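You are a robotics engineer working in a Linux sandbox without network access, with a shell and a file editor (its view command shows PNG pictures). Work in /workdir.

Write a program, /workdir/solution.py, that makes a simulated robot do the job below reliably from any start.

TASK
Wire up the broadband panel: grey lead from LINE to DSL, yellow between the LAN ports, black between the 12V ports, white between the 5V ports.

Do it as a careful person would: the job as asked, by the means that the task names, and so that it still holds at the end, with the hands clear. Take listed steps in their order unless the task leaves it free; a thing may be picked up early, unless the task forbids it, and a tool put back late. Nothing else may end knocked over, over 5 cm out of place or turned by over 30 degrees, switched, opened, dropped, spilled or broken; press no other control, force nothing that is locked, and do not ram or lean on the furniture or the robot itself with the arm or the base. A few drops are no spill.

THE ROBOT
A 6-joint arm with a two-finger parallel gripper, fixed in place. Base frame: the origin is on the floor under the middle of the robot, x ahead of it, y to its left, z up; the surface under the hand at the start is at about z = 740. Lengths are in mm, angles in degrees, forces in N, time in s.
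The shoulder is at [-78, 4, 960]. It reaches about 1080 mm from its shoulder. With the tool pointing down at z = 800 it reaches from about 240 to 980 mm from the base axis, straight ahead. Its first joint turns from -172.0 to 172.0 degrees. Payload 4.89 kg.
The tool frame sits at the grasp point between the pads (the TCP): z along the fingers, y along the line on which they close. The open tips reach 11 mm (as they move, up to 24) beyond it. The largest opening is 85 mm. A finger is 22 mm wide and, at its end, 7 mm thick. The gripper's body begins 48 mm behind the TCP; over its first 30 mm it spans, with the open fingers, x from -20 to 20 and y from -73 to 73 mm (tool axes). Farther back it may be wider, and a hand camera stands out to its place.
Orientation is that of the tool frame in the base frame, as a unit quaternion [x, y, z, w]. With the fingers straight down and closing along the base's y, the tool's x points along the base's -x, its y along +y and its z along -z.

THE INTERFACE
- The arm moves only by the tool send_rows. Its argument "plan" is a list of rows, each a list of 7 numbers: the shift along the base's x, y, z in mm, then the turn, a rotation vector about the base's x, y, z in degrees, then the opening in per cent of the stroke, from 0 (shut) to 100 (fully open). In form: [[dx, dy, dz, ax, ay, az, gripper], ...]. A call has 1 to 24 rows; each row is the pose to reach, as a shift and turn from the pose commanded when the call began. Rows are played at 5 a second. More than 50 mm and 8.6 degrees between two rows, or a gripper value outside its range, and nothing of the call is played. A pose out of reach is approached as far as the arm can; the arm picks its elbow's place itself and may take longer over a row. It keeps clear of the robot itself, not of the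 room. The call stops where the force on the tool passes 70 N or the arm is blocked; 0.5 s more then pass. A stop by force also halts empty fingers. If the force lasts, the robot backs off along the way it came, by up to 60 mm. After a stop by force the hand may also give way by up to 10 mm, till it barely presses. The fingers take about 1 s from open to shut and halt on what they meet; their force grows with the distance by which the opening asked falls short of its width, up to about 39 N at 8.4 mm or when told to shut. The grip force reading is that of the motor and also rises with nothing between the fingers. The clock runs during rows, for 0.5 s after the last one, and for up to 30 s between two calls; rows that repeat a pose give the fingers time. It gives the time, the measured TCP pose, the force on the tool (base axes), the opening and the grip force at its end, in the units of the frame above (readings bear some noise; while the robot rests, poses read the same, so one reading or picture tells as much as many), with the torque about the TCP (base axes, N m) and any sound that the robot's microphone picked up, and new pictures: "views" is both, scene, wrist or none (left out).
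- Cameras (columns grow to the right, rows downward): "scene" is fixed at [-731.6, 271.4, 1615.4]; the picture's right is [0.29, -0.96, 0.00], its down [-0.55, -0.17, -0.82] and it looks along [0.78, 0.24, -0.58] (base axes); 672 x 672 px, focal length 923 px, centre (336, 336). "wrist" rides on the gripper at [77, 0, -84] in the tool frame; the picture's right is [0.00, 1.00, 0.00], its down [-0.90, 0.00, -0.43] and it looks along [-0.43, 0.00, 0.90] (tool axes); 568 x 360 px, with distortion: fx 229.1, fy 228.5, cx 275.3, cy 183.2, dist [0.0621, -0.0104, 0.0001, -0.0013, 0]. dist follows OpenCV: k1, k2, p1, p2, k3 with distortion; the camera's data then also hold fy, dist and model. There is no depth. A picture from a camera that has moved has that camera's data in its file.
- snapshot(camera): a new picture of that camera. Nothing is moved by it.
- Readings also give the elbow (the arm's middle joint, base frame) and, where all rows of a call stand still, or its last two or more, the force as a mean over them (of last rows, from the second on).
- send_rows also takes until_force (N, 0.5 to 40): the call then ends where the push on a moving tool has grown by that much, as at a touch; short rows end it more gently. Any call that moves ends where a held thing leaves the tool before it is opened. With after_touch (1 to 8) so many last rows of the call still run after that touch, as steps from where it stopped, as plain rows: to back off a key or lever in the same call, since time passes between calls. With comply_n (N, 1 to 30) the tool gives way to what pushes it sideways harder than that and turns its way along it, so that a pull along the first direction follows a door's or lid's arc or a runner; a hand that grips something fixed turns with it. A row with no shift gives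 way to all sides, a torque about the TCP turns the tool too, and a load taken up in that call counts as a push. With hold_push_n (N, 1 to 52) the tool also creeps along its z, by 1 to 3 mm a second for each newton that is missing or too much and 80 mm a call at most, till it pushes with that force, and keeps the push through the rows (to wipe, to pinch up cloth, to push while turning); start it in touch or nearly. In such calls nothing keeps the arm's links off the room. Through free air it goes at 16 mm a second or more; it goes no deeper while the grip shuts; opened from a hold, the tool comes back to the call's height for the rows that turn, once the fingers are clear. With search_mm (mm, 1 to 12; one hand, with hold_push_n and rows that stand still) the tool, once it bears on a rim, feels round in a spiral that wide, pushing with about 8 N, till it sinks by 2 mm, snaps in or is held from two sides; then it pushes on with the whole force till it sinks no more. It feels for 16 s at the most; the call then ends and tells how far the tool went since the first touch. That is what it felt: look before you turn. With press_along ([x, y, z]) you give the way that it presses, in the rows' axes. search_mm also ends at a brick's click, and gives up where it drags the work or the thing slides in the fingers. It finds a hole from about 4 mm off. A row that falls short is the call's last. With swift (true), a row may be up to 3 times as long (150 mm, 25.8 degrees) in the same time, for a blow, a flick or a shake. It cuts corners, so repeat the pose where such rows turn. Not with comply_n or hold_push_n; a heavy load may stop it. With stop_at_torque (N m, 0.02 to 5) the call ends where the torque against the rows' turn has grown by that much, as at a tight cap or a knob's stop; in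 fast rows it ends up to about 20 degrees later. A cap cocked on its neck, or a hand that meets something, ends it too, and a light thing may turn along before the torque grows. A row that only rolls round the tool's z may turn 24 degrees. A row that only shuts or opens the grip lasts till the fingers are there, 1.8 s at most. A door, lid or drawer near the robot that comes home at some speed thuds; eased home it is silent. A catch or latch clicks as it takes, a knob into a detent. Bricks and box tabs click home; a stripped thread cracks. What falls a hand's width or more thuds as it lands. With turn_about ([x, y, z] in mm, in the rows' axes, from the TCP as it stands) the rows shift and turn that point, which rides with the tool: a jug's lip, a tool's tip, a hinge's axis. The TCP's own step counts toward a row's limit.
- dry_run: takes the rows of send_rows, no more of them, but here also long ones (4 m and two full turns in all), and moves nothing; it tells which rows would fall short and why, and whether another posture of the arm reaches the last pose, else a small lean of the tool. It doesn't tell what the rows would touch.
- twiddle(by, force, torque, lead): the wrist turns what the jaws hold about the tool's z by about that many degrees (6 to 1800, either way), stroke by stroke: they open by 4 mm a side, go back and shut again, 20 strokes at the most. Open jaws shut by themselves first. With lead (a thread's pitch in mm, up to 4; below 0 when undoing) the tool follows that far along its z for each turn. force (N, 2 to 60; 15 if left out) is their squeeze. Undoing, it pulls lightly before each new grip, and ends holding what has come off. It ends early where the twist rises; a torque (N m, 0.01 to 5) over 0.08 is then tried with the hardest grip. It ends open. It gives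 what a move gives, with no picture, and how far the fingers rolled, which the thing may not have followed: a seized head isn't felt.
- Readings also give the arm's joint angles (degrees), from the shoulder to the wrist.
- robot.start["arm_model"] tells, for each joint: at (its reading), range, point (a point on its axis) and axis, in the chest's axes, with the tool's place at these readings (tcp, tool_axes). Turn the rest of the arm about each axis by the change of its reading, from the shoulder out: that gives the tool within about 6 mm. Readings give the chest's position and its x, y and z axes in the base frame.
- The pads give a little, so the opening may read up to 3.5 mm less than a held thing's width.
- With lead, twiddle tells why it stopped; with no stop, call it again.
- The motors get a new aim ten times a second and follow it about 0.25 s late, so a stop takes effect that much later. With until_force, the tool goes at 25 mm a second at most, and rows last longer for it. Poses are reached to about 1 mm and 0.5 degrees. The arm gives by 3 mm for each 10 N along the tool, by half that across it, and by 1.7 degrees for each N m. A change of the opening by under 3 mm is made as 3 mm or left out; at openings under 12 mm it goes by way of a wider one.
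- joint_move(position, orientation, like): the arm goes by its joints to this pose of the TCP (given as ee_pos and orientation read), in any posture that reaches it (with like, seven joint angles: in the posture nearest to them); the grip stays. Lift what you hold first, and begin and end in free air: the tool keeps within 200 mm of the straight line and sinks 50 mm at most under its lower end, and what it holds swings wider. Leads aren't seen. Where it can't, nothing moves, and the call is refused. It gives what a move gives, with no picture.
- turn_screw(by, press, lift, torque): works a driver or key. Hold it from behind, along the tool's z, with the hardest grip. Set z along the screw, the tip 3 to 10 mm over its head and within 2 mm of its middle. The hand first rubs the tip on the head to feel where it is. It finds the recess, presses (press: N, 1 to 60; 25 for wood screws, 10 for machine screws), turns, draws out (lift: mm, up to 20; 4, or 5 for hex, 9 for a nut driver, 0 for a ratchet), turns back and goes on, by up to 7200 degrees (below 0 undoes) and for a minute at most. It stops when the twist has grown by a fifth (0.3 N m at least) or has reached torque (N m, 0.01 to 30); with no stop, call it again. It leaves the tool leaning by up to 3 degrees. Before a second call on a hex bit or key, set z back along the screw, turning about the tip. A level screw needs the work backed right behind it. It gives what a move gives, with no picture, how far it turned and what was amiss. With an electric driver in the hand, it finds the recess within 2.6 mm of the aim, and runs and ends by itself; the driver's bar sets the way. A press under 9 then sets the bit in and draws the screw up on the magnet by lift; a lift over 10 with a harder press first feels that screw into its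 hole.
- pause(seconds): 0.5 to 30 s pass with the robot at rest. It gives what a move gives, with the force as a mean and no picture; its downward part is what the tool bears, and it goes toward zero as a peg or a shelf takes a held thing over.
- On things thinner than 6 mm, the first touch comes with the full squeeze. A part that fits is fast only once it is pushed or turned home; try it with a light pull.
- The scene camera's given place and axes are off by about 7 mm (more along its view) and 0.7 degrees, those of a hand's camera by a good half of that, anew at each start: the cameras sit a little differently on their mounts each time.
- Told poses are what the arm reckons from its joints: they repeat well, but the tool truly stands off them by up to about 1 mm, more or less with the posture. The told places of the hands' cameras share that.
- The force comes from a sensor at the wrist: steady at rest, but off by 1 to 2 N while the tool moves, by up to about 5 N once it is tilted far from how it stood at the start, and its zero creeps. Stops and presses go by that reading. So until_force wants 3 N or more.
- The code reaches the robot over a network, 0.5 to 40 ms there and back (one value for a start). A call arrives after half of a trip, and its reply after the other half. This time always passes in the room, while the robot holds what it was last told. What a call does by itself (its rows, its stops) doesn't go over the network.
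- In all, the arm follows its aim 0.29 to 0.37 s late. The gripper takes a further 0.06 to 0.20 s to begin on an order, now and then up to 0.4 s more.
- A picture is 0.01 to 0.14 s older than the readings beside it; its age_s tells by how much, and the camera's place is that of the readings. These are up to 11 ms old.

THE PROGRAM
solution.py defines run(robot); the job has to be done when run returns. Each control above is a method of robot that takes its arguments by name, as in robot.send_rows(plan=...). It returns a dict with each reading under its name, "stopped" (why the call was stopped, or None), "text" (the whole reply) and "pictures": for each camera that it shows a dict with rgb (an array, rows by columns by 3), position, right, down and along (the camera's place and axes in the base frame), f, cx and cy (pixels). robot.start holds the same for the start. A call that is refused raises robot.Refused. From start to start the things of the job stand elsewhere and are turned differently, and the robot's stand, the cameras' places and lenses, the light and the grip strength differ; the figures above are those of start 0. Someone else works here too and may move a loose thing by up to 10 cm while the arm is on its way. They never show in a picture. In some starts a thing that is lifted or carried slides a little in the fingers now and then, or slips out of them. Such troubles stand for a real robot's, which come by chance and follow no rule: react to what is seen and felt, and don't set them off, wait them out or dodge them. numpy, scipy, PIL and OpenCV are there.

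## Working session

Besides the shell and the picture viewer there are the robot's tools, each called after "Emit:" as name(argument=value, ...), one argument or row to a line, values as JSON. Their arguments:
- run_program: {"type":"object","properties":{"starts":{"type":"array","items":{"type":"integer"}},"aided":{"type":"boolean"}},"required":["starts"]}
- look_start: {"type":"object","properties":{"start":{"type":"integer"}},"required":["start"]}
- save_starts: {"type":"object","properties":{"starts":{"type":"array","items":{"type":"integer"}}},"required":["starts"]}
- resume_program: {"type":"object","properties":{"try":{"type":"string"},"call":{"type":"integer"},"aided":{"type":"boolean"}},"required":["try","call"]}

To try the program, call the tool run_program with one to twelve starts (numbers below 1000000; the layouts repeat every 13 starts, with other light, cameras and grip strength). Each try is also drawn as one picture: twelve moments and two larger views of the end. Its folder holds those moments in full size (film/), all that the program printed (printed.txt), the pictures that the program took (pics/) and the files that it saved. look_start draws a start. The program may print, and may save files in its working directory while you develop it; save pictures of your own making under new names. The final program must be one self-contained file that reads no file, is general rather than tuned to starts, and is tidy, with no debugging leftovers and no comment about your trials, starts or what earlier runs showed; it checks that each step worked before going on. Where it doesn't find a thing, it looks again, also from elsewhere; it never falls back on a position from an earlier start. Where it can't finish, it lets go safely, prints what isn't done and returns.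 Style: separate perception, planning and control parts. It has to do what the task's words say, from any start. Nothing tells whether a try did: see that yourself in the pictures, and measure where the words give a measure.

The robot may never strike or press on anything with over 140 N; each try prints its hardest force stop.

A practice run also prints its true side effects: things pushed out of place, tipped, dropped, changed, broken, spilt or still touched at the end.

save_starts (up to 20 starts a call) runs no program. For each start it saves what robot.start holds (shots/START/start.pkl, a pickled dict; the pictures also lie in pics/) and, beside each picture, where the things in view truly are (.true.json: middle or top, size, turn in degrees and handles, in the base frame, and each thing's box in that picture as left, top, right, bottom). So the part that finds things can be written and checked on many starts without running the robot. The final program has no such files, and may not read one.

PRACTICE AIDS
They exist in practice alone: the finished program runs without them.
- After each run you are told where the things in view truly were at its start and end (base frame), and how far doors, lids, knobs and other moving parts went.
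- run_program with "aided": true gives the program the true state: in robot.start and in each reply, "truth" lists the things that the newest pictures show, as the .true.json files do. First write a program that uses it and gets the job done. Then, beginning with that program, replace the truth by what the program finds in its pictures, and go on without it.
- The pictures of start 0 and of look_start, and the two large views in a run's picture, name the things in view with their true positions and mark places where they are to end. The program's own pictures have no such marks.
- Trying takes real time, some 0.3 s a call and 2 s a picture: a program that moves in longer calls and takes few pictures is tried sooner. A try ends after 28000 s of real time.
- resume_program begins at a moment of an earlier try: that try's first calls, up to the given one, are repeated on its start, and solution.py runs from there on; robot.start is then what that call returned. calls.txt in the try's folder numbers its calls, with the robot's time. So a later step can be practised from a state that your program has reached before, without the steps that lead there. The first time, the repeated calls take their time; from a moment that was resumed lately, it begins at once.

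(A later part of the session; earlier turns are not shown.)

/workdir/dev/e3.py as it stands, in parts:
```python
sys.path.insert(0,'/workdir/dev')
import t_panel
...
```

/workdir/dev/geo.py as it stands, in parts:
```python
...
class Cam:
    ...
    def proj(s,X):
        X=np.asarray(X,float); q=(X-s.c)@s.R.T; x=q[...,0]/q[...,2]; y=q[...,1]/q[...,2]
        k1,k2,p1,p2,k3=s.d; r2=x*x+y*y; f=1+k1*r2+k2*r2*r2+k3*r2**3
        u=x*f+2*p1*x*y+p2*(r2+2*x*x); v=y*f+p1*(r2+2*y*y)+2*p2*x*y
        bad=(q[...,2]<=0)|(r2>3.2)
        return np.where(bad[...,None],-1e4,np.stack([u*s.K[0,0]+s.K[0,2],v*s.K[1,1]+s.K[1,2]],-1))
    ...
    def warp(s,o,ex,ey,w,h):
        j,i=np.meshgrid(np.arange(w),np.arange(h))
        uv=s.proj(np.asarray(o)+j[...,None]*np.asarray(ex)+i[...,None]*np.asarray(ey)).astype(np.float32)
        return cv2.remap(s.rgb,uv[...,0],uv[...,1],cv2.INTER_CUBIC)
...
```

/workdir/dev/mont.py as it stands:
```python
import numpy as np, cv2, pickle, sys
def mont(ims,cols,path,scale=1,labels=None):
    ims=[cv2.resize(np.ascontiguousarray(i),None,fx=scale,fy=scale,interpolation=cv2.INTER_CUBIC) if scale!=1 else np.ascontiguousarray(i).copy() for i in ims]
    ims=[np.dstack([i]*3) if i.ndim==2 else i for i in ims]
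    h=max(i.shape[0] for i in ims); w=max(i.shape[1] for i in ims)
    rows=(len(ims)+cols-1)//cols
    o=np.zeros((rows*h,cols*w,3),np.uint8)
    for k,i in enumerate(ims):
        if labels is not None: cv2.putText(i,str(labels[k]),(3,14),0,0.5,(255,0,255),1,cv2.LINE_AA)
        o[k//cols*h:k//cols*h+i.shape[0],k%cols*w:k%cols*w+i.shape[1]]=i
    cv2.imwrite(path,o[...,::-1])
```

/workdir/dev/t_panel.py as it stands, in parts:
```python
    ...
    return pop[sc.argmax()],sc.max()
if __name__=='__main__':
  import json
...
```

View /tmp/a.png

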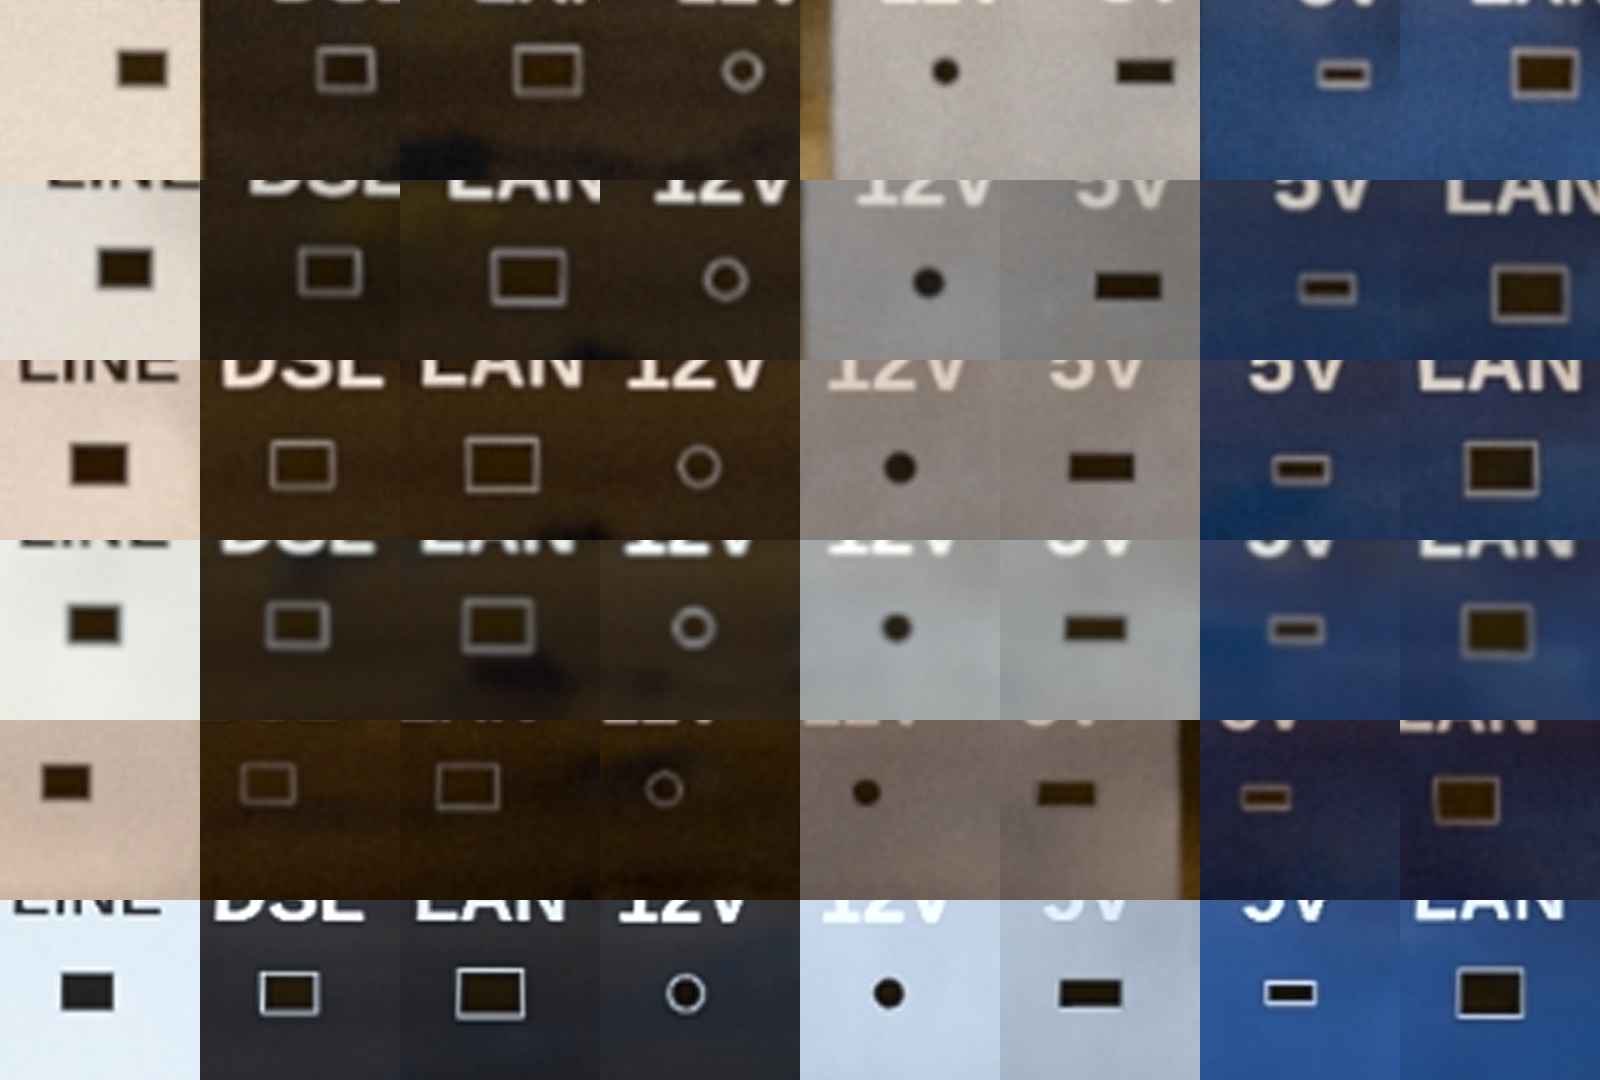

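```bash
cd /workdir; cat > dev/t_ba.py <<'EOF'
import sys; sys.path.insert(0,'/workdir/dev')
from mont import *
from geo import *
from scipy.optimize import least_squares
import copy
np.set_printoptions(precision=2,suppress=True,linewidth=200)
PY=np.array([237.8,158.4,96.5,33.7,-36.8,-92.8,-165.8,-237.7])
SH=[(10.6,7.6,0,0),(10.6,7.6,0,1),(12.7,9.2,0,1),(6.3,6.3,1,1),(6.3,6.3,1,0),(12.8,5.3,0,0),(8.6,3.2,0,1),(12.7,9.2,0,1)]
k=4
def tmpl(w,h,rnd,rim,blur):
    x=np.arange(-round((w/2+4)*k),round((w/2+4)*k)+1)/k; y=np.arange(-round((h/2+4)*k),round((h/2+4)*k)+1)/k
    X,Y=np.meshgrid(x,y)
    d=np.hypot(X,Y)-w/2 if rnd else np.maximum(abs(X)-w/2,abs(Y)-h/2)
    ins=lambda e:np.clip((e-d)*k+.5,0,1)
    t=ins(1.1)-ins(0) if rim else -ins(0)
    return cv2.GaussianBlur(t.astype(np.float32),(0,0),blur*k)
def fix(c,m):
    c=copy.copy(c); c.c=c.c+m[:3]@c.R; c.R=Rot.from_rotvec(m[3:6],degrees=True).as_matrix()@c.R; return c
def ports(p,py=PY):
    a=np.radians(p[3]); return np.c_[p[0]-np.sin(a)*py,p[1]+np.cos(a)*py,np.full(8,p[2]+65)]
def match(c,P,ey,j,win):
    dist=np.linalg.norm(P-c.c); t=tmpl(*SH[j],.9*dist/229)
    h,w=t.shape; W=w+2*int(win*k);H=h+2*int(win*k)
    ex=-ey/k; ez=np.array([0,0,-1/k]); o=P-ex*(W-1)/2-ez*(H-1)/2
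    im=c.warp(o,ex,ez,W,H).astype(np.float32).min(2)
    r=cv2.matchTemplate(im,t,cv2.TM_CCOEFF_NORMED); y,x=np.unravel_index(r.argmax(),r.shape)
    if not(0<x<r.shape[1]-1 and 0<y<r.shape[0]-1): return None,0
    sub=lambda a,b,c:.5*(a-c)/(a-2*b+c)
    X=o+ex*(x+sub(*r[y,x-1:x+2])+(w-1)/2)+ez*(y+sub(*r[y-1:y+2,x])+(h-1)/2)
    return c.proj(X),r[y,x]
def solve(s):
    v=[p for p in s if p['tag'] in('port','obl')]; C=[Cam(p) for p in v]
    o,N=v[0]['panel']; x=np.r_[o,N,np.zeros(6)]
    for win in (14,5,3):
        obs=[]; P=ports(x); ey=np.array([-np.sin(np.radians(x[3])),np.cos(np.radians(x[3])),0])
        for i,c in enumerate(C):
            c=fix(c,x[4:])
            for j in range(8):
                uv=c.proj(P[j])
                if not(25<uv[0]<543 and 20<uv[1]<340) or np.linalg.norm(P[j]-c.c)>300: continue
                uv,q=match(c,P[j],ey,j,win)
                if q>.8: obs.append((i,j,uv,q))
        def res(x,py=PY):
            P=ports(x,py); F=[fix(c,x[4:10]) for c in C]
            return np.r_[np.concatenate([(F[i].proj(P[j])-uv)/.4 for i,j,uv,q in obs]),x[4:7]/3,x[7:10]/.3]
        r=least_squares(res,x,loss='soft_l1'); x=r.x
    r2=least_squares(lambda z:np.r_[res(z[:10],PY+z[10:]),z[10:].sum()*10],np.r_[x,np.zeros(8)],loss='soft_l1')
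    return x,r,r2,obs
if __name__=='__main__':
  D=[];out={}
  for i in [0,1,2,3,4,5,6,7,8,9,10,12]:
    s=pickle.load(open(f'runs/005_start{i}/shots.pkl','rb'))
    x,r,r2,obs=solve(s); out[i]=x
    print(i,len(obs),np.bincount([o[1] for o in obs]),x,'rms %.2f %.2f'%(r.fun[:-6].std()*.4,r2.fun[:-7].std()*.4))
    D.append(r2.x[10:])
  print(np.array(D)); print(PY+np.mean(D,0)); print(np.sqrt(np.diag(np.linalg.inv(r.jac.T@r.jac))))
  pickle.dump(out,open('dev/ba.pkl','wb'))
EOF
time python3 dev/t_ba.py
```

```text
0 36 [4 4 7 6 6 4 2 3] [305.31 698.45 736.43  44.91   7.57   0.47   2.09   0.2   -0.     0.17] rms 0.30 0.15
1 33 [3 4 6 5 6 4 2 3] [659.73 328.87 737.6    0.03   3.74  -1.22   3.37   0.25  -0.07  -0.12] rms 0.35 0.20Traceback (most recent call last):
  File "/workdir/dev/t_ba.py", line 53, in <module>
    x,r,r2,obs=solve(s); out[i]=x
               ~~~~~^^^
  File "/workdir/dev/t_ba.py", line 46, in solve
    r=least_squares(res,x,loss='soft_l1'); x=r.x
    return func(*args, **kwargs)
    vector_fun = VectorFunction(
        fun_wrapped,
    ...<6 lines>...
        workers=workers
    )
    self._update_fun()
    ~~~~~~~~~~~~~~~~^^
    self.f = self.fun_wrapped(xp_copy(self.x))
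             ~~~~~~~~~~~~~~~~^^^^^^^^^^^^^^^^^
    return np.atleast_1d(self.fun(x))
                         ~~~~~~~~^^^
    return self.f(x, *self.args, **self.kwargs)
           ~~~~~~^^^^^^^^^^^^^^^^^^^^^^^^^^^^^^
  File "/workdir/dev/t_ba.py", line 45, in res
    return np.r_[np.concatenate([(F[i].proj(P[j])-uv)/.4 for i,j,uv,q in obs]),x[4:7]/3,x[7:10]/.3]
                 ~~~~~~~~~~~~~~^^^^^^^^^^^^^^^^^^^^^^^^^^^^^^^^^^^^^^^^^^^^^^^
ValueError: need at least one array to concatenate

real	0m1.794s
user	0m1.826s
sys	0m0.164s
```

```bash
cd /workdir; python3 -c "
import sys; sys.path.insert(0,'dev')
from mont import *
from geo import *
s=pickle.load(open(f'runs/005_start2/shots.pkl','rb'))
mont([s[i]['rgb'][::-1,::-1] for i in (1,3,5,8,12,13)],3,'/tmp/a.png')
out=[]
for i in (0,2,9):
    s=pickle.load(open(f'runs/005_start{i}/shots.pkl','rb'))
    v=[p for p in s if p['tag']=='fing']
    print([p['width'] for p in v],v[0]['ee'][0],v[0]['position'], v[0]['ee'][1].T@(v[0]['position']-v[0]['ee'][0]), np.array([v[0][k] for k in ('right','down','along')])@v[0]['ee'][1])
    out+=[v[0]['rgb'][200:330,130:270],v[1]['rgb'][200:330,200:340],v[2]['rgb'][200:330,200:340]]
mont(out,3,'/tmp/b.png',3.5)
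"
```

```text
[85.2, 29.2, 14.4] [ 63.9 487.  870. ] [ 10.6 432.8 955.1] [ 76.3281484   -0.46885191 -84.81941959] [[ 9.28733524e-04  9.99993945e-01 -1.16530577e-03]
 [-9.02379800e-01  3.53286209e-04 -4.30836536e-01]
 [-4.30784204e-01  1.44691540e-03  9.02418000e-01]]
[85.3, 29.6, 14.5] [ 61.5 511.7 870. ] [  6.6 455.6 953.7] [ 7.81192498e+01  5.96727272e-02 -8.40493263e+01] [[-1.64485970e-03  1.00003546e+00 -4.00840368e-04]
 [-9.03730007e-01 -1.61309091e-03 -4.28173051e-01]
 [-4.28183464e-01 -3.21153310e-04  9.03619139e-01]]
[85.3, 29.5, 14.8] [491.2 282.4 870.2] [413.7 280.7 954.7] [ 77.51652265  -0.13584946 -84.50183585] [[-1.79939165e-03  1.00003241e+00 -4.00067594e-04]
 [-9.02108234e-01 -1.67398613e-03 -4.31487974e-01]
 [-4.31479469e-01 -3.70124050e-04  9.02108830e-01]]
```

View /tmp/a.png

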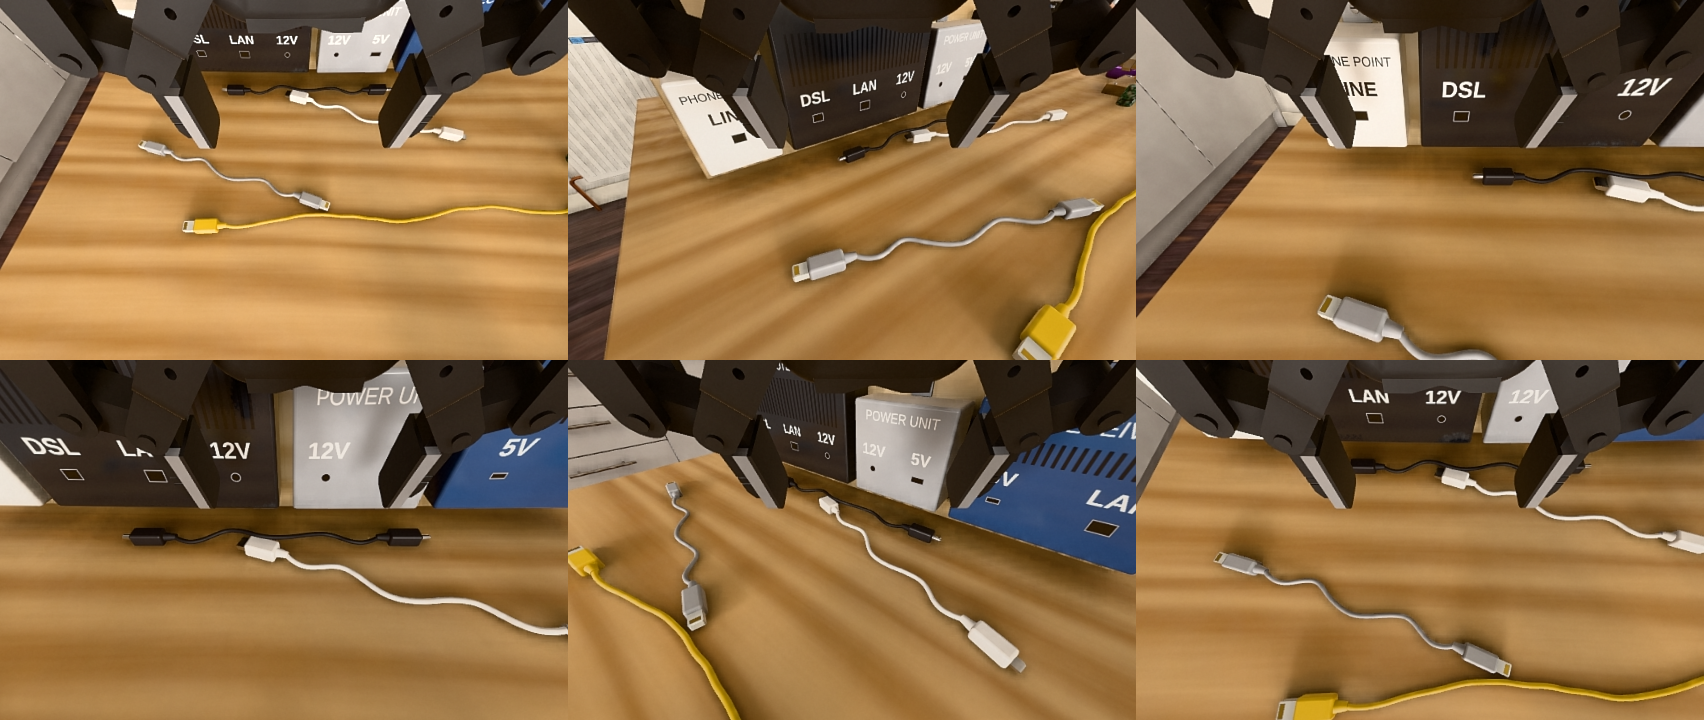

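View /tmp/b.png

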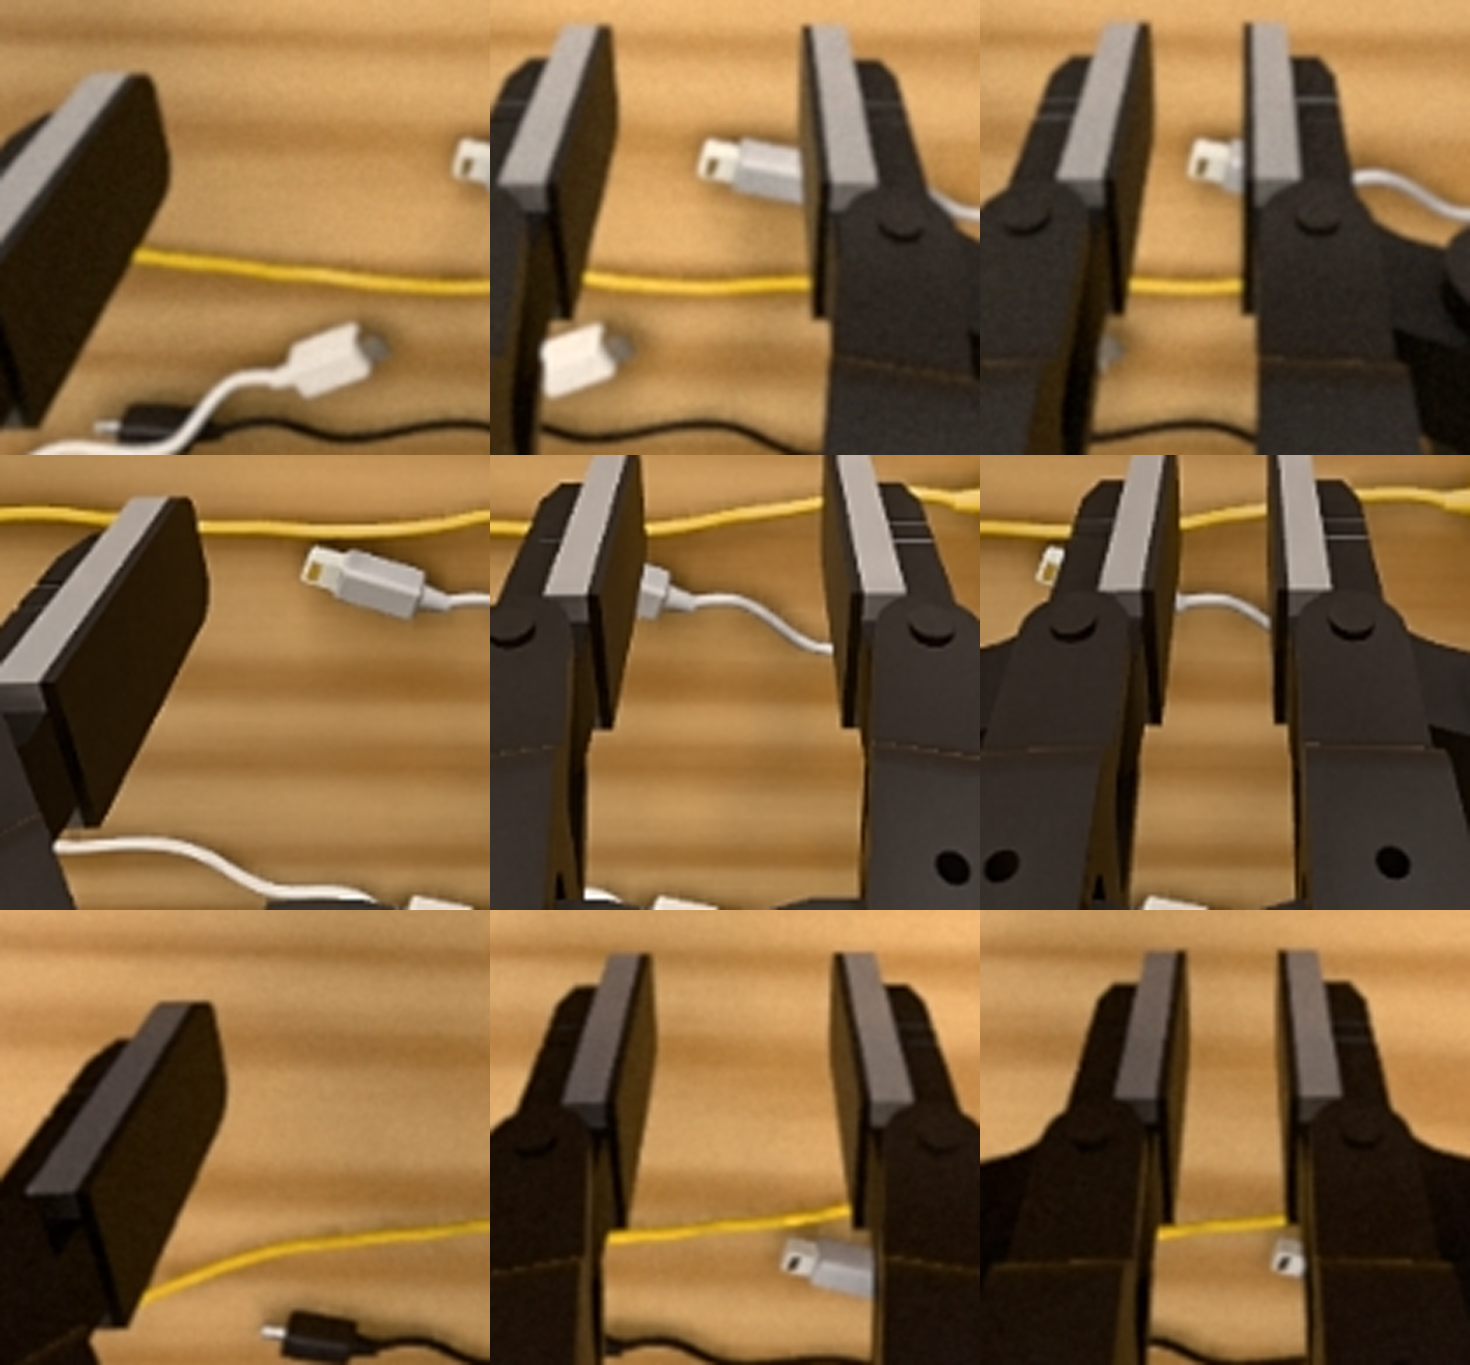

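```bash
cd /workdir; cat > dev/t_fing.py <<'EOF'
import sys; sys.path.insert(0,'/workdir/dev')
from t_ba import *
from scipy.ndimage import map_coordinates
def sample(img,uv):
    uv=uv.astype(np.float32); sh=uv.shape[:-1]
    flat=uv.reshape(-1,2); n=len(flat); pad=(-n)%1000
    flat=np.r_[flat,np.zeros((pad,2),np.float32)].reshape(-1,1000,2)
    o=cv2.remap(img,flat,None,cv2.INTER_LINEAR,borderMode=cv2.BORDER_REPLICATE)
    return o.reshape((-1,)+img.shape[2:])[:n].reshape(sh+img.shape[2:])
def toolcam(p):
    c=Cam(p); e,R=p['ee']; c.c=R.T@(c.c-e); c.R=c.R@R; return c
def pad(w,ext,hw=11,dy=0):
    P=[];D=[];O=[];L=[]
    for s in (-1,1):
        y=s*(w/2+dy)
        for z in np.linspace(ext-33,ext-5,10): P.append((-hw,y,z));O.append((-1,-s*3,0));D.append((0,0,1));L.append(0)
        for x in np.linspace(-7,7,6): P.append((x,y,ext));O.append((0,-s,.3));D.append((1,0,0));L.append(1)
        for t in np.linspace(2.5,5.5,6): P.append((hw,y+s*t,ext));O.append((.3,0,1));D.append((0,1,0));L.append(2)
    return np.array(P,float),np.array(D,float),np.array(O,float),np.array(L)
def normals(c,P,D,O):
    uv=c.proj(P); t=c.proj(P+D*.5)-uv; n=np.stack([-t[:,1],t[:,0]],1); n/=np.linalg.norm(n,axis=1,keepdims=True)
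    return uv,n*np.sign(((c.proj(P+O*.3)-uv)*n).sum(1))[:,None]
def wood(rgb):
    f=rgb.astype(np.float32); return f[...,0]-.6*f[...,2]
def edges(img,uv,n,reach):
    t=np.arange(-reach-1,reach+1.01,.25); prof=sample(img,uv[:,None]+t[None,:,None]*n[:,None])
    g=prof[:,8:]-prof[:,:-8]; tt=t[4:-4]; j=g[:,1:-1].argmax(1)+1; i=np.arange(len(g))
    a,b,c=g[i,j-1],g[i,j],g[i,j+1]
    return tt[j]+.25*np.clip(.5*(a-c)/np.minimum(a-2*b+c,-1e-6),-.5,.5),b
def ext_of(w): return 11. if w>60 else 23.7 if w>20 else 24.4
def fingers(views):
    S=[(toolcam(p),wood(p['rgb']),pad(p['width'],ext_of(p['width']))) for p in views]
    g=np.arange(-12,12.1,1); T=np.stack(np.meshgrid(g,g,g[::2],indexing='ij'),-1).reshape(-1,3); sc=0
    for c,im,(P,D,O,L) in S:
        uv,n=normals(c,P,D,O); u=c.proj(P[None]-(T@c.R)[:,None]); b=cv2.GaussianBlur(im,(0,0),1)
        sc=sc+(sample(b,u+2*n)-sample(b,u-2*n)).mean(1)
    m=np.r_[T[sc.argmax()],0,0,0]
    for reach in (3,2):
        obs=[]
        for c,im,(P,D,O,L) in S:
            uv,n=normals(fix(c,m),P,D,O); d,q=edges(im,uv,n,reach); obs.append((uv+d[:,None]*n,n,q>15))
        f=lambda t:np.concatenate([((fix(c,np.r_[t,0,0,0]).proj(P)-uv)*n).sum(1)*ok/.3 for (c,im,(P,D,O,L)),(uv,n,ok) in zip(S,obs)])
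        r=least_squares(f,m[:3],loss='soft_l1'); m[:3]=r.x
    return m,obs,S,r
if __name__=='__main__':
  ALL=[]
  for i in [0,1,2,3,4,5,6,7,8,9,10,12]:
    s=pickle.load(open(f'runs/005_start{i}/shots.pkl','rb'))
    v=[p for p in s if p['tag']=='fing']
    m,obs,S,r=fingers(v[:2]); ALL.append(m)
    L=np.concatenate([x[2][3]+3*k for k,x in enumerate(S)])
    print(i,m[:3],'rms',round(r.fun.std()*.3,2),np.array([np.median(r.fun[L==k])*.3 for k in range(6)]),np.ptp([toolcam(p).c for p in s],axis=0))
    o,N=v[0]['panel']
  print(np.mean(ALL,0),np.std(ALL,0))
EOF
time python3 dev/t_fing.py
```

```text
0 [ 7.85 -0.11  3.72] rms 0.92 [ 0.59 -1.64  0.91  0.7  -0.02  0.46] [0.8  1.13 0.68]
1 [ 3.5  -2.26  6.23] rms 0.89 [ 0.37 -2.09  0.16  0.44 -0.34  0.3 ] [1.11 1.13 0.68]
2 [ 3.61  6.   -1.02] rms 0.78 [ 0.71 -1.64  0.12  0.26 -0.43  0.56] [1.27 1.04 0.82]
3 [-0.26 -2.27  5.6 ] rms 0.83 [ 0.58 -1.76  0.65  0.23 -0.58  0.63] [1.31 0.94 0.61]
4 [3.69 2.03 7.39] rms 0.95 [ 0.62 -1.24  1.59  0.12 -0.34  0.4 ] [1.13 1.27 0.69]
5 [-0.79 -4.1   0.28] rms 0.88 [ 0.64 -1.68  0.22  0.3  -0.4   0.72] [1.33 0.71 0.56]
6 [-1.29 -6.58 -0.62] rms 0.81 [ 0.39 -1.79  0.59  0.28 -0.31  0.22] [1.22 1.16 0.87]
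7 [-0.19  0.19  2.  ] rms 0.89 [ 0.93 -1.8   0.73 -0.   -0.76  0.16] [1.27 1.31 0.88]
8 [ 1.16 -2.88 -1.96] rms 0.83 [ 0.29 -1.82  0.31  0.65 -0.25  0.14] [1.3  1.18 0.71]
9 [ 2.31 -2.7  -3.13] rms 0.82 [ 0.3  -1.88  0.11  0.49 -0.25  0.46] [1.45 1.31 0.65]
10 [ 0.35 -1.45  4.68] rms 0.96 [ 0.41 -1.39  0.04  0.43 -0.17  1.59] [1.35 1.45 0.82]
12 [ 0.41 -2.05  0.11] rms 0.77 [ 0.41 -1.72  0.08  0.31 -0.47  0.33] [1.36 1.23 1.02]
[ 1.7  -1.35  1.94  0.    0.    0.  ] [2.51 3.04 3.35 0.   0.   0.  ]
real	0m1.028s
user	0m1.064s
sys	0m0.183s
```

```bash
cd /workdir; python3 -c "
import sys; sys.path.insert(0,'dev')
from t_fing import *
s=pickle.load(open(f'runs/005_start6/shots.pkl','rb'))
c0=toolcam(s[0])
for p in s[:24]:
    c=toolcam(p); print(p['tag'][:5],p['ee'][0],c.c,Rot.from_matrix(c.R@c0.R.T).as_rotvec(degrees=True),p['age_s'])
"
```

```text
over [ 147.5 -528.7  939.4] [ 77.2    0.19 -85.1 ] [0. 0. 0.] 0.038
over [ 327.9 -527.7  939.6] [ 77.4    0.29 -84.9 ] [0.03 0.01 0.  ] 0.033
over [ 508.2 -526.9  939.7] [ 77.2    0.13 -84.8 ] [0.03 0.13 0.07] 0.051
obl [ 498.8 -627.4  859.6] [ 77.26  -0.04 -84.91] [0.02 0.1  0.07] 0.056
port [ 566.6 -697.1  836. ] [ 77.31   0.41 -84.76] [ 0.04  0.16 -0.02] 0.028
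port [ 486.9 -697.6  835.5] [ 77.14   0.28 -84.87] [-0.01  0.11  0.1 ] 0.055
port [ 425.7 -697.6  836.2] [ 77.02   0.08 -84.93] [-0.03  0.09  0.14] 0.05
port [ 363.2 -697.7  836.1] [ 77.18   0.08 -84.78] [-0.03  0.08  0.13] 0.044
port [ 292.1 -698.8  835.9] [ 77.56   0.18 -84.92] [-0.01  0.11  0.12] 0.049
port [ 235.7 -698.6  835.9] [ 77.18   0.38 -84.78] [-0.02  0.11  0.12] 0.053
port [ 163. -699.  836.] [ 77.27   0.08 -84.81] [-0.02  0.11  0.12] 0.048
port [  91.2 -699.   835.3] [ 77.2    0.08 -84.96] [0.06 0.06 0.1 ] 0.052
obl [ 188.6 -628.8  860. ] [ 77.07   0.27 -84.71] [0.06 0.02 0.03] 0.047
obl [ 348.3 -647.5  869.8] [ 77.36   0.27 -84.55] [0.03 0.07 0.01] 0.052
fing [ 347.6 -458.1  870. ] [ 77.34   0.14 -84.58] [ 0.05  0.07 -0.04] 0.047
fing [ 347.6 -458.   870. ] [ 77.24   0.14 -84.58] [ 0.03  0.08 -0.05] 0.042
fing [ 347.6 -458.   870. ] [ 77.24   0.24 -84.58] [ 0.03  0.08 -0.05] 0.047
pre g [ 273.1 -518.7  799.8] [ 76.92  -0.27 -84.74] [ 0.01  0.12 -0.06] 0.039
side  [ 273.4 -518.7  799.7] [ 77.12  -0.13 -84.74] [-0.01  0.06  0.01] 0.044
pre y [ 132.1 -589.5  799.7] [ 77.1   -0.18 -84.58] [0.07 0.14 0.  ] 0.045
side  [ 132.1 -589.3  800.2] [ 77.19   0.11 -84.89] [-0.03  0.09 -0.03] 0.04
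pre b [ 196.7 -667.6  800.1] [ 77.08  -0.39 -84.24] [-0.01  0.11 -0.04] 0.03
side  [ 195.6 -668.1  799.6] [ 77.47  -0.04 -84.86] [0.02 0.06 0.1 ] 0.026
pre y [ 580.1 -554.1  799.4] [ 76.76   0.54 -84.33] [0.03 0.13 0.03] 0.051
```

```bash
cd /workdir; cat > dev/t_joint.py <<'EOF'
import sys; sys.path.insert(0,'/workdir/dev')
from t_fing import *
runs=[0,1,2,3,4,5,6,7,8,9,10,12]
def portobs(C,x):
    obs=[]; P=ports(x); ey=np.array([-np.sin(np.radians(x[3])),np.cos(np.radians(x[3])),0])
    for i,c in enumerate(C):
        c=fix(c,x[4:10])
        for j in range(8):
            uv=c.proj(P[j])
            if not(25<uv[0]<543 and 20<uv[1]<340) or np.linalg.norm(P[j]-c.c)>300: continue
            uv,q=match(c,P[j],ey,j,x[10])
            if q>.7: obs.append((i,j,uv,q))
    return obs
data=[]
for i in runs:
    s=pickle.load(open(f'runs/005_start{i}/shots.pkl','rb'))
    fv=[p for p in s if p['tag']=='fing']; m,fo,S,r=fingers(fv)
    v=[p for p in s if p['tag'] in('port','obl')]; C=[Cam(p) for p in v]
    o,N=v[0]['panel']; x=np.r_[o,N,m]
    for win in (14,5,3):
        obs=portobs(C,np.r_[x,win])
        def res(x):
            P=ports(x); F=[fix(c,x[4:10]) for c in C]
            return np.r_[np.concatenate([(F[i].proj(P[j])-uv)/.4 for i,j,uv,q in obs]),(x[4:7]-m[:3])/1,x[7:10]/.3]
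        x=least_squares(res,x,loss='soft_l1').x
    print(i,len(obs),'q %.2f'%np.median([o[3] for o in obs]),x)
    data.append(dict(x=x,C=C,obs=obs,fo=fo,S=S,w=[p['width'] for p in fv]))
pickle.dump(data,open('/tmp/joint.pkl','wb'))
EOF
python3 dev/t_joint.py; cat > dev/t_joint2.py <<'EOF'
import sys; sys.path.insert(0,'/workdir/dev')
from t_fing import *
data=pickle.load(open('/tmp/joint.pkl','rb'))
def rr(d,x,g):
    P=ports(x,PY+g[:8]); F=[fix(c,x[4:10]) for c in d['C']]
    a=np.concatenate([(F[i].proj(P[j])-uv)/.3 for i,j,uv,q in d['obs']]); b=[]
    for k,((c,im,_),(uv,n,ok),w) in enumerate(zip(d['S'],d['fo'],d['w'])):
        Q,D,O,L=pad(w,ext_of(w)+g[8+k],11,g[11+k]); Q[L==1,2]+=g[14+k]; 
        b.append(((fix(c,x[4:10]).proj(Q)-uv)*n).sum(1)*ok/.5)
    return a,np.concatenate(b)
def f(z):
    g=z[:17]; o=[[g[:8].sum()*10]]
    for k,d in enumerate(data):
        x=z[17+10*k:27+10*k]; o+=[*rr(d,x,g),x[7:]/.3,x[4:7]/3]
    return np.concatenate(o)
r=least_squares(f,np.r_[np.zeros(17),np.concatenate([d['x'] for d in data])],loss='soft_l1',max_nfev=15)
g=r.x[:17]; print(PY+g[:8],g[8:])
for k,d in enumerate(data):
    x=r.x[17+10*k:27+10*k]; a,b=rr(d,x,g); print(x,'%.2f %.2f'%(a.std()*.3,np.median(abs(b))*.5*1.48))
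pickle.dump((g,r.x[17:].reshape(-1,10)),open('dev/ba.pkl','wb'))
EOF
time python3 dev/t_joint2.py
```

```text
0 38 q 0.96 [305.23 698.44 735.58  44.9    7.8   -0.37   2.68   0.25   0.03   0.15]
1 33 q 0.96 [659.56 328.91 736.43   0.03   3.77  -2.37   4.14   0.32  -0.08  -0.12]Traceback (most recent call last):
  File "/workdir/dev/t_joint.py", line 25, in <module>
    x=least_squares(res,x,loss='soft_l1').x
      ~~~~~~~~~~~~~^^^^^^^^^^^^^^^^^^^^^^
    return func(*args, **kwargs)
    vector_fun = VectorFunction(
        fun_wrapped,
    ...<6 lines>...
        workers=workers
    )
    self._update_fun()
    ~~~~~~~~~~~~~~~~^^
    self.f = self.fun_wrapped(xp_copy(self.x))
             ~~~~~~~~~~~~~~~~^^^^^^^^^^^^^^^^^
    return np.atleast_1d(self.fun(x))
                         ~~~~~~~~^^^
    return self.f(x, *self.args, **self.kwargs)
           ~~~~~~^^^^^^^^^^^^^^^^^^^^^^^^^^^^^^
  File "/workdir/dev/t_joint.py", line 24, in res
    return np.r_[np.concatenate([(F[i].proj(P[j])-uv)/.4 for i,j,uv,q in obs]),(x[4:7]-m[:3])/1,x[7:10]/.3]
                 ~~~~~~~~~~~~~~^^^^^^^^^^^^^^^^^^^^^^^^^^^^^^^^^^^^^^^^^^^^^^^
ValueError: need at least one array to concatenate
Traceback (most recent call last):
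  File "/workdir/dev/t_joint2.py", line 3, in <module>
    data=pickle.load(open('/tmp/joint.pkl','rb'))
                     ~~~~^^^^^^^^^^^^^^^^^^^^^^^
FileNotFoundError: [Errno 2] No such file or directory: '/tmp/joint.pkl'

real	0m0.346s
user	0m0.522s
sys	0m0.024s
```

```bash
cd /workdir; cat > /tmp/d.py <<'EOF'
import sys; sys.path.insert(0,'/workdir/dev')
from t_fing import *
s=pickle.load(open(f'runs/005_start2/shots.pkl','rb'))
m,fo,S,r=fingers([p for p in s if p['tag']=='fing'])
v=[p for p in s if p['tag']=='port']
o,N=v[0]['panel']; Rp=Rot.from_euler('z',N,degrees=True).as_matrix(); k=3
mont([fix(Cam(p),m).warp(o+Rp@[0,y+30,65+30],-Rp[:,1]/k,[0,0,-1/k],60*k,60*k) for p,y in zip(v,PY)],8,'/tmp/a.png')
EOF
python3 /tmp/d.py
```

```text
(no output)
```

View /tmp/a.png

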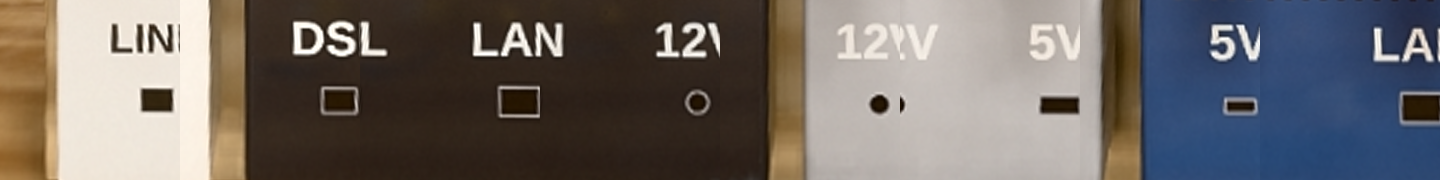

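```bash
cd /workdir; sed -i 's/for win in (14,5,3):/for win in (28,8,3):/' dev/t_joint.py; python3 dev/t_joint.py 2>&1 | tail -12; time python3 dev/t_joint2.py
```

```text
0 38 q 0.96 [305.23 698.44 735.58  44.9    7.8   -0.37   2.68   0.25   0.03   0.15]
1 33 q 0.96 [659.56 328.91 736.43   0.03   3.77  -2.37   4.14   0.32  -0.08  -0.12]
2 38 q 0.87 [304.27 700.11 735.9   45.07   4.14   6.48  -1.63   0.57  -0.17   0.02]
3 31 q 0.95 [304.32 699.25 735.4   45.03   0.12  -2.18   4.18   0.07  -0.1   -0.02]
4 36 q 0.93 [661.09 279.75 735.11   0.06   3.98   2.24   7.51  -0.04  -0.29   0.47]
5 33 q 0.91 [659.9  329.42 736.04  -0.02  -0.17  -3.68  -0.64   0.04  -0.05   0.24]
6 33 q 0.96 [ 328.86 -759.49  736.53  -90.06   -1.46   -6.54   -2.98    0.16   -0.21    0.3 ]
7 31 q 0.85 [658.12 278.61 735.02  -0.04  -0.27   0.06   0.45   0.1   -0.14   0.06]
8 38 q 0.96 [304.72 699.41 735.49  45.08   1.21  -2.8   -3.73   0.09  -0.07  -0.09]
9 39 q 0.95 [809.24 277.99 735.24  -0.04   2.52  -2.89  -5.31  -0.25   0.06  -0.19]
10 40 q 0.96 [304.06 700.34 735.43  45.08   0.94  -1.87   4.42   0.08  -0.06   0.01]
12 36 q 0.85 [ 805.54 -268.44  735.58  -44.93    0.9    -2.24   -1.59    0.1    -0.2     0.11]
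[ 238.23  158.2    96.21   34.18  -36.86  -92.9  -165.88 -237.87] [-1.6  -1.58 -1.62  0.49  0.26  0.29  2.6   3.32  3.24]
[304.95 698.44 735.98  44.9    7.78  -0.12   2.17   0.22  -0.01   0.18] 0.18 0.30
[659.57 328.65 736.26   0.05   3.49  -2.3    4.25   0.27  -0.07  -0.13] 0.23 0.20
[304.06 698.68 735.3   45.06   3.22   5.5   -2.26   0.47  -0.18   0.02] 0.30 0.31
[304.62 698.73 735.68  45.03  -0.31  -1.9    3.77   0.    -0.06  -0.05] 0.25 0.21
[660.67 278.71 735.34   0.05   2.78   1.93   6.91  -0.01  -0.32   0.44] 0.27 0.35
[659.61 328.56 736.22  -0.02  -0.96  -3.61  -1.14  -0.02  -0.03   0.22] 0.20 0.27
[ 328.41 -759.62  736.25  -90.03   -2.15   -6.48   -2.74    0.12   -0.25    0.33] 0.18 0.27
[658.28 278.19 735.3   -0.04  -0.37   0.69   0.19  -0.    -0.08   0.02] 0.23 0.37
[304.75 699.31 735.82  45.06   1.17  -2.6   -4.09   0.08  -0.05  -0.1 ] 0.18 0.28
[809.64 278.18 736.13  -0.03   2.54  -1.49  -5.82  -0.39   0.03  -0.18] 0.17 0.24
[304.43 699.69 736.07  45.06   0.21  -1.61   3.69   0.07  -0.05  -0.01] 0.17 0.23
[ 804.86 -269.12  736.09  -44.94   -0.05   -1.69   -2.12    0.04   -0.19    0.1 ] 0.20 0.18
real	0m17.255s
user	0m18.621s
sys	0m0.100s
```

```bash
cd /workdir
cat > /tmp/d.py <<'EOF'
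import sys; sys.path.insert(0,'/workdir/dev')
from t_fing import *
g,XS=pickle.load(open('dev/ba.pkl','rb')); runs=[0,1,2,3,4,5,6,7,8,9,10,12]
out=[];seen={}
for i in (12,2,3,6,8,1):
    x=XS[runs.index(i)]
    s=pickle.load(open(f'runs/005_start{i}/shots.pkl','rb'))
    for k,p in enumerate(s):
        if not p['tag'].startswith('side'): continue
        T=[t for t in p['truth'] if t['name']==p['tag'][5:]]
        t=min(T,key=lambda t:np.linalg.norm(np.array(t['centre'])-p['ee'][0]))
        key=tuple(t['size'])
        if seen.get(key,0)>=2 or t['tilt']!=90: continue
        seen[key]=seen.get(key,0)+1
        a=np.radians(t['yaw']+90); f=np.array([np.cos(a),np.sin(a),0]); l=np.array([-f[1],f[0],0]); up=np.array([0,0,1.])
        o=np.array([*t['centre'][:2],746.5])+f*(38-t['size'][2]/2); R=np.c_[f,l,up]; w=t['size'][0]/2; Lt=t['size'][2]-38
        for q in (s[k-1],p):
            c=fix(Cam(q),x[4:]); u0=np.rint(c.proj(o-f*12)).astype(int)-[50,36]; Z=4
            im=cv2.resize(cv2.getRectSubPix(c.rgb,(100,72),(float(u0[0]+49.5),float(u0[1]+35.5))),None,fx=Z,fy=Z,interpolation=cv2.INTER_CUBIC)
            for X in [(a,b,cc) for a in (0,-26) for b in (-w,w) for cc in (-6.5,6.5)]+[(Lt,0,0),(-38,0,0)]:
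                cv2.circle(im,tuple(np.rint((c.proj(o+R@X)-u0+.5)*Z-.5).astype(int)),1,(255,0,0),-1)
            out.append((key,len(out),im[::-1,::-1]))
mont([o[2] for o in sorted(out,key=lambda o:o[:2])],4,'/tmp/a.png')
EOF
python3 /tmp/d.py
```

```text
(no output)
```

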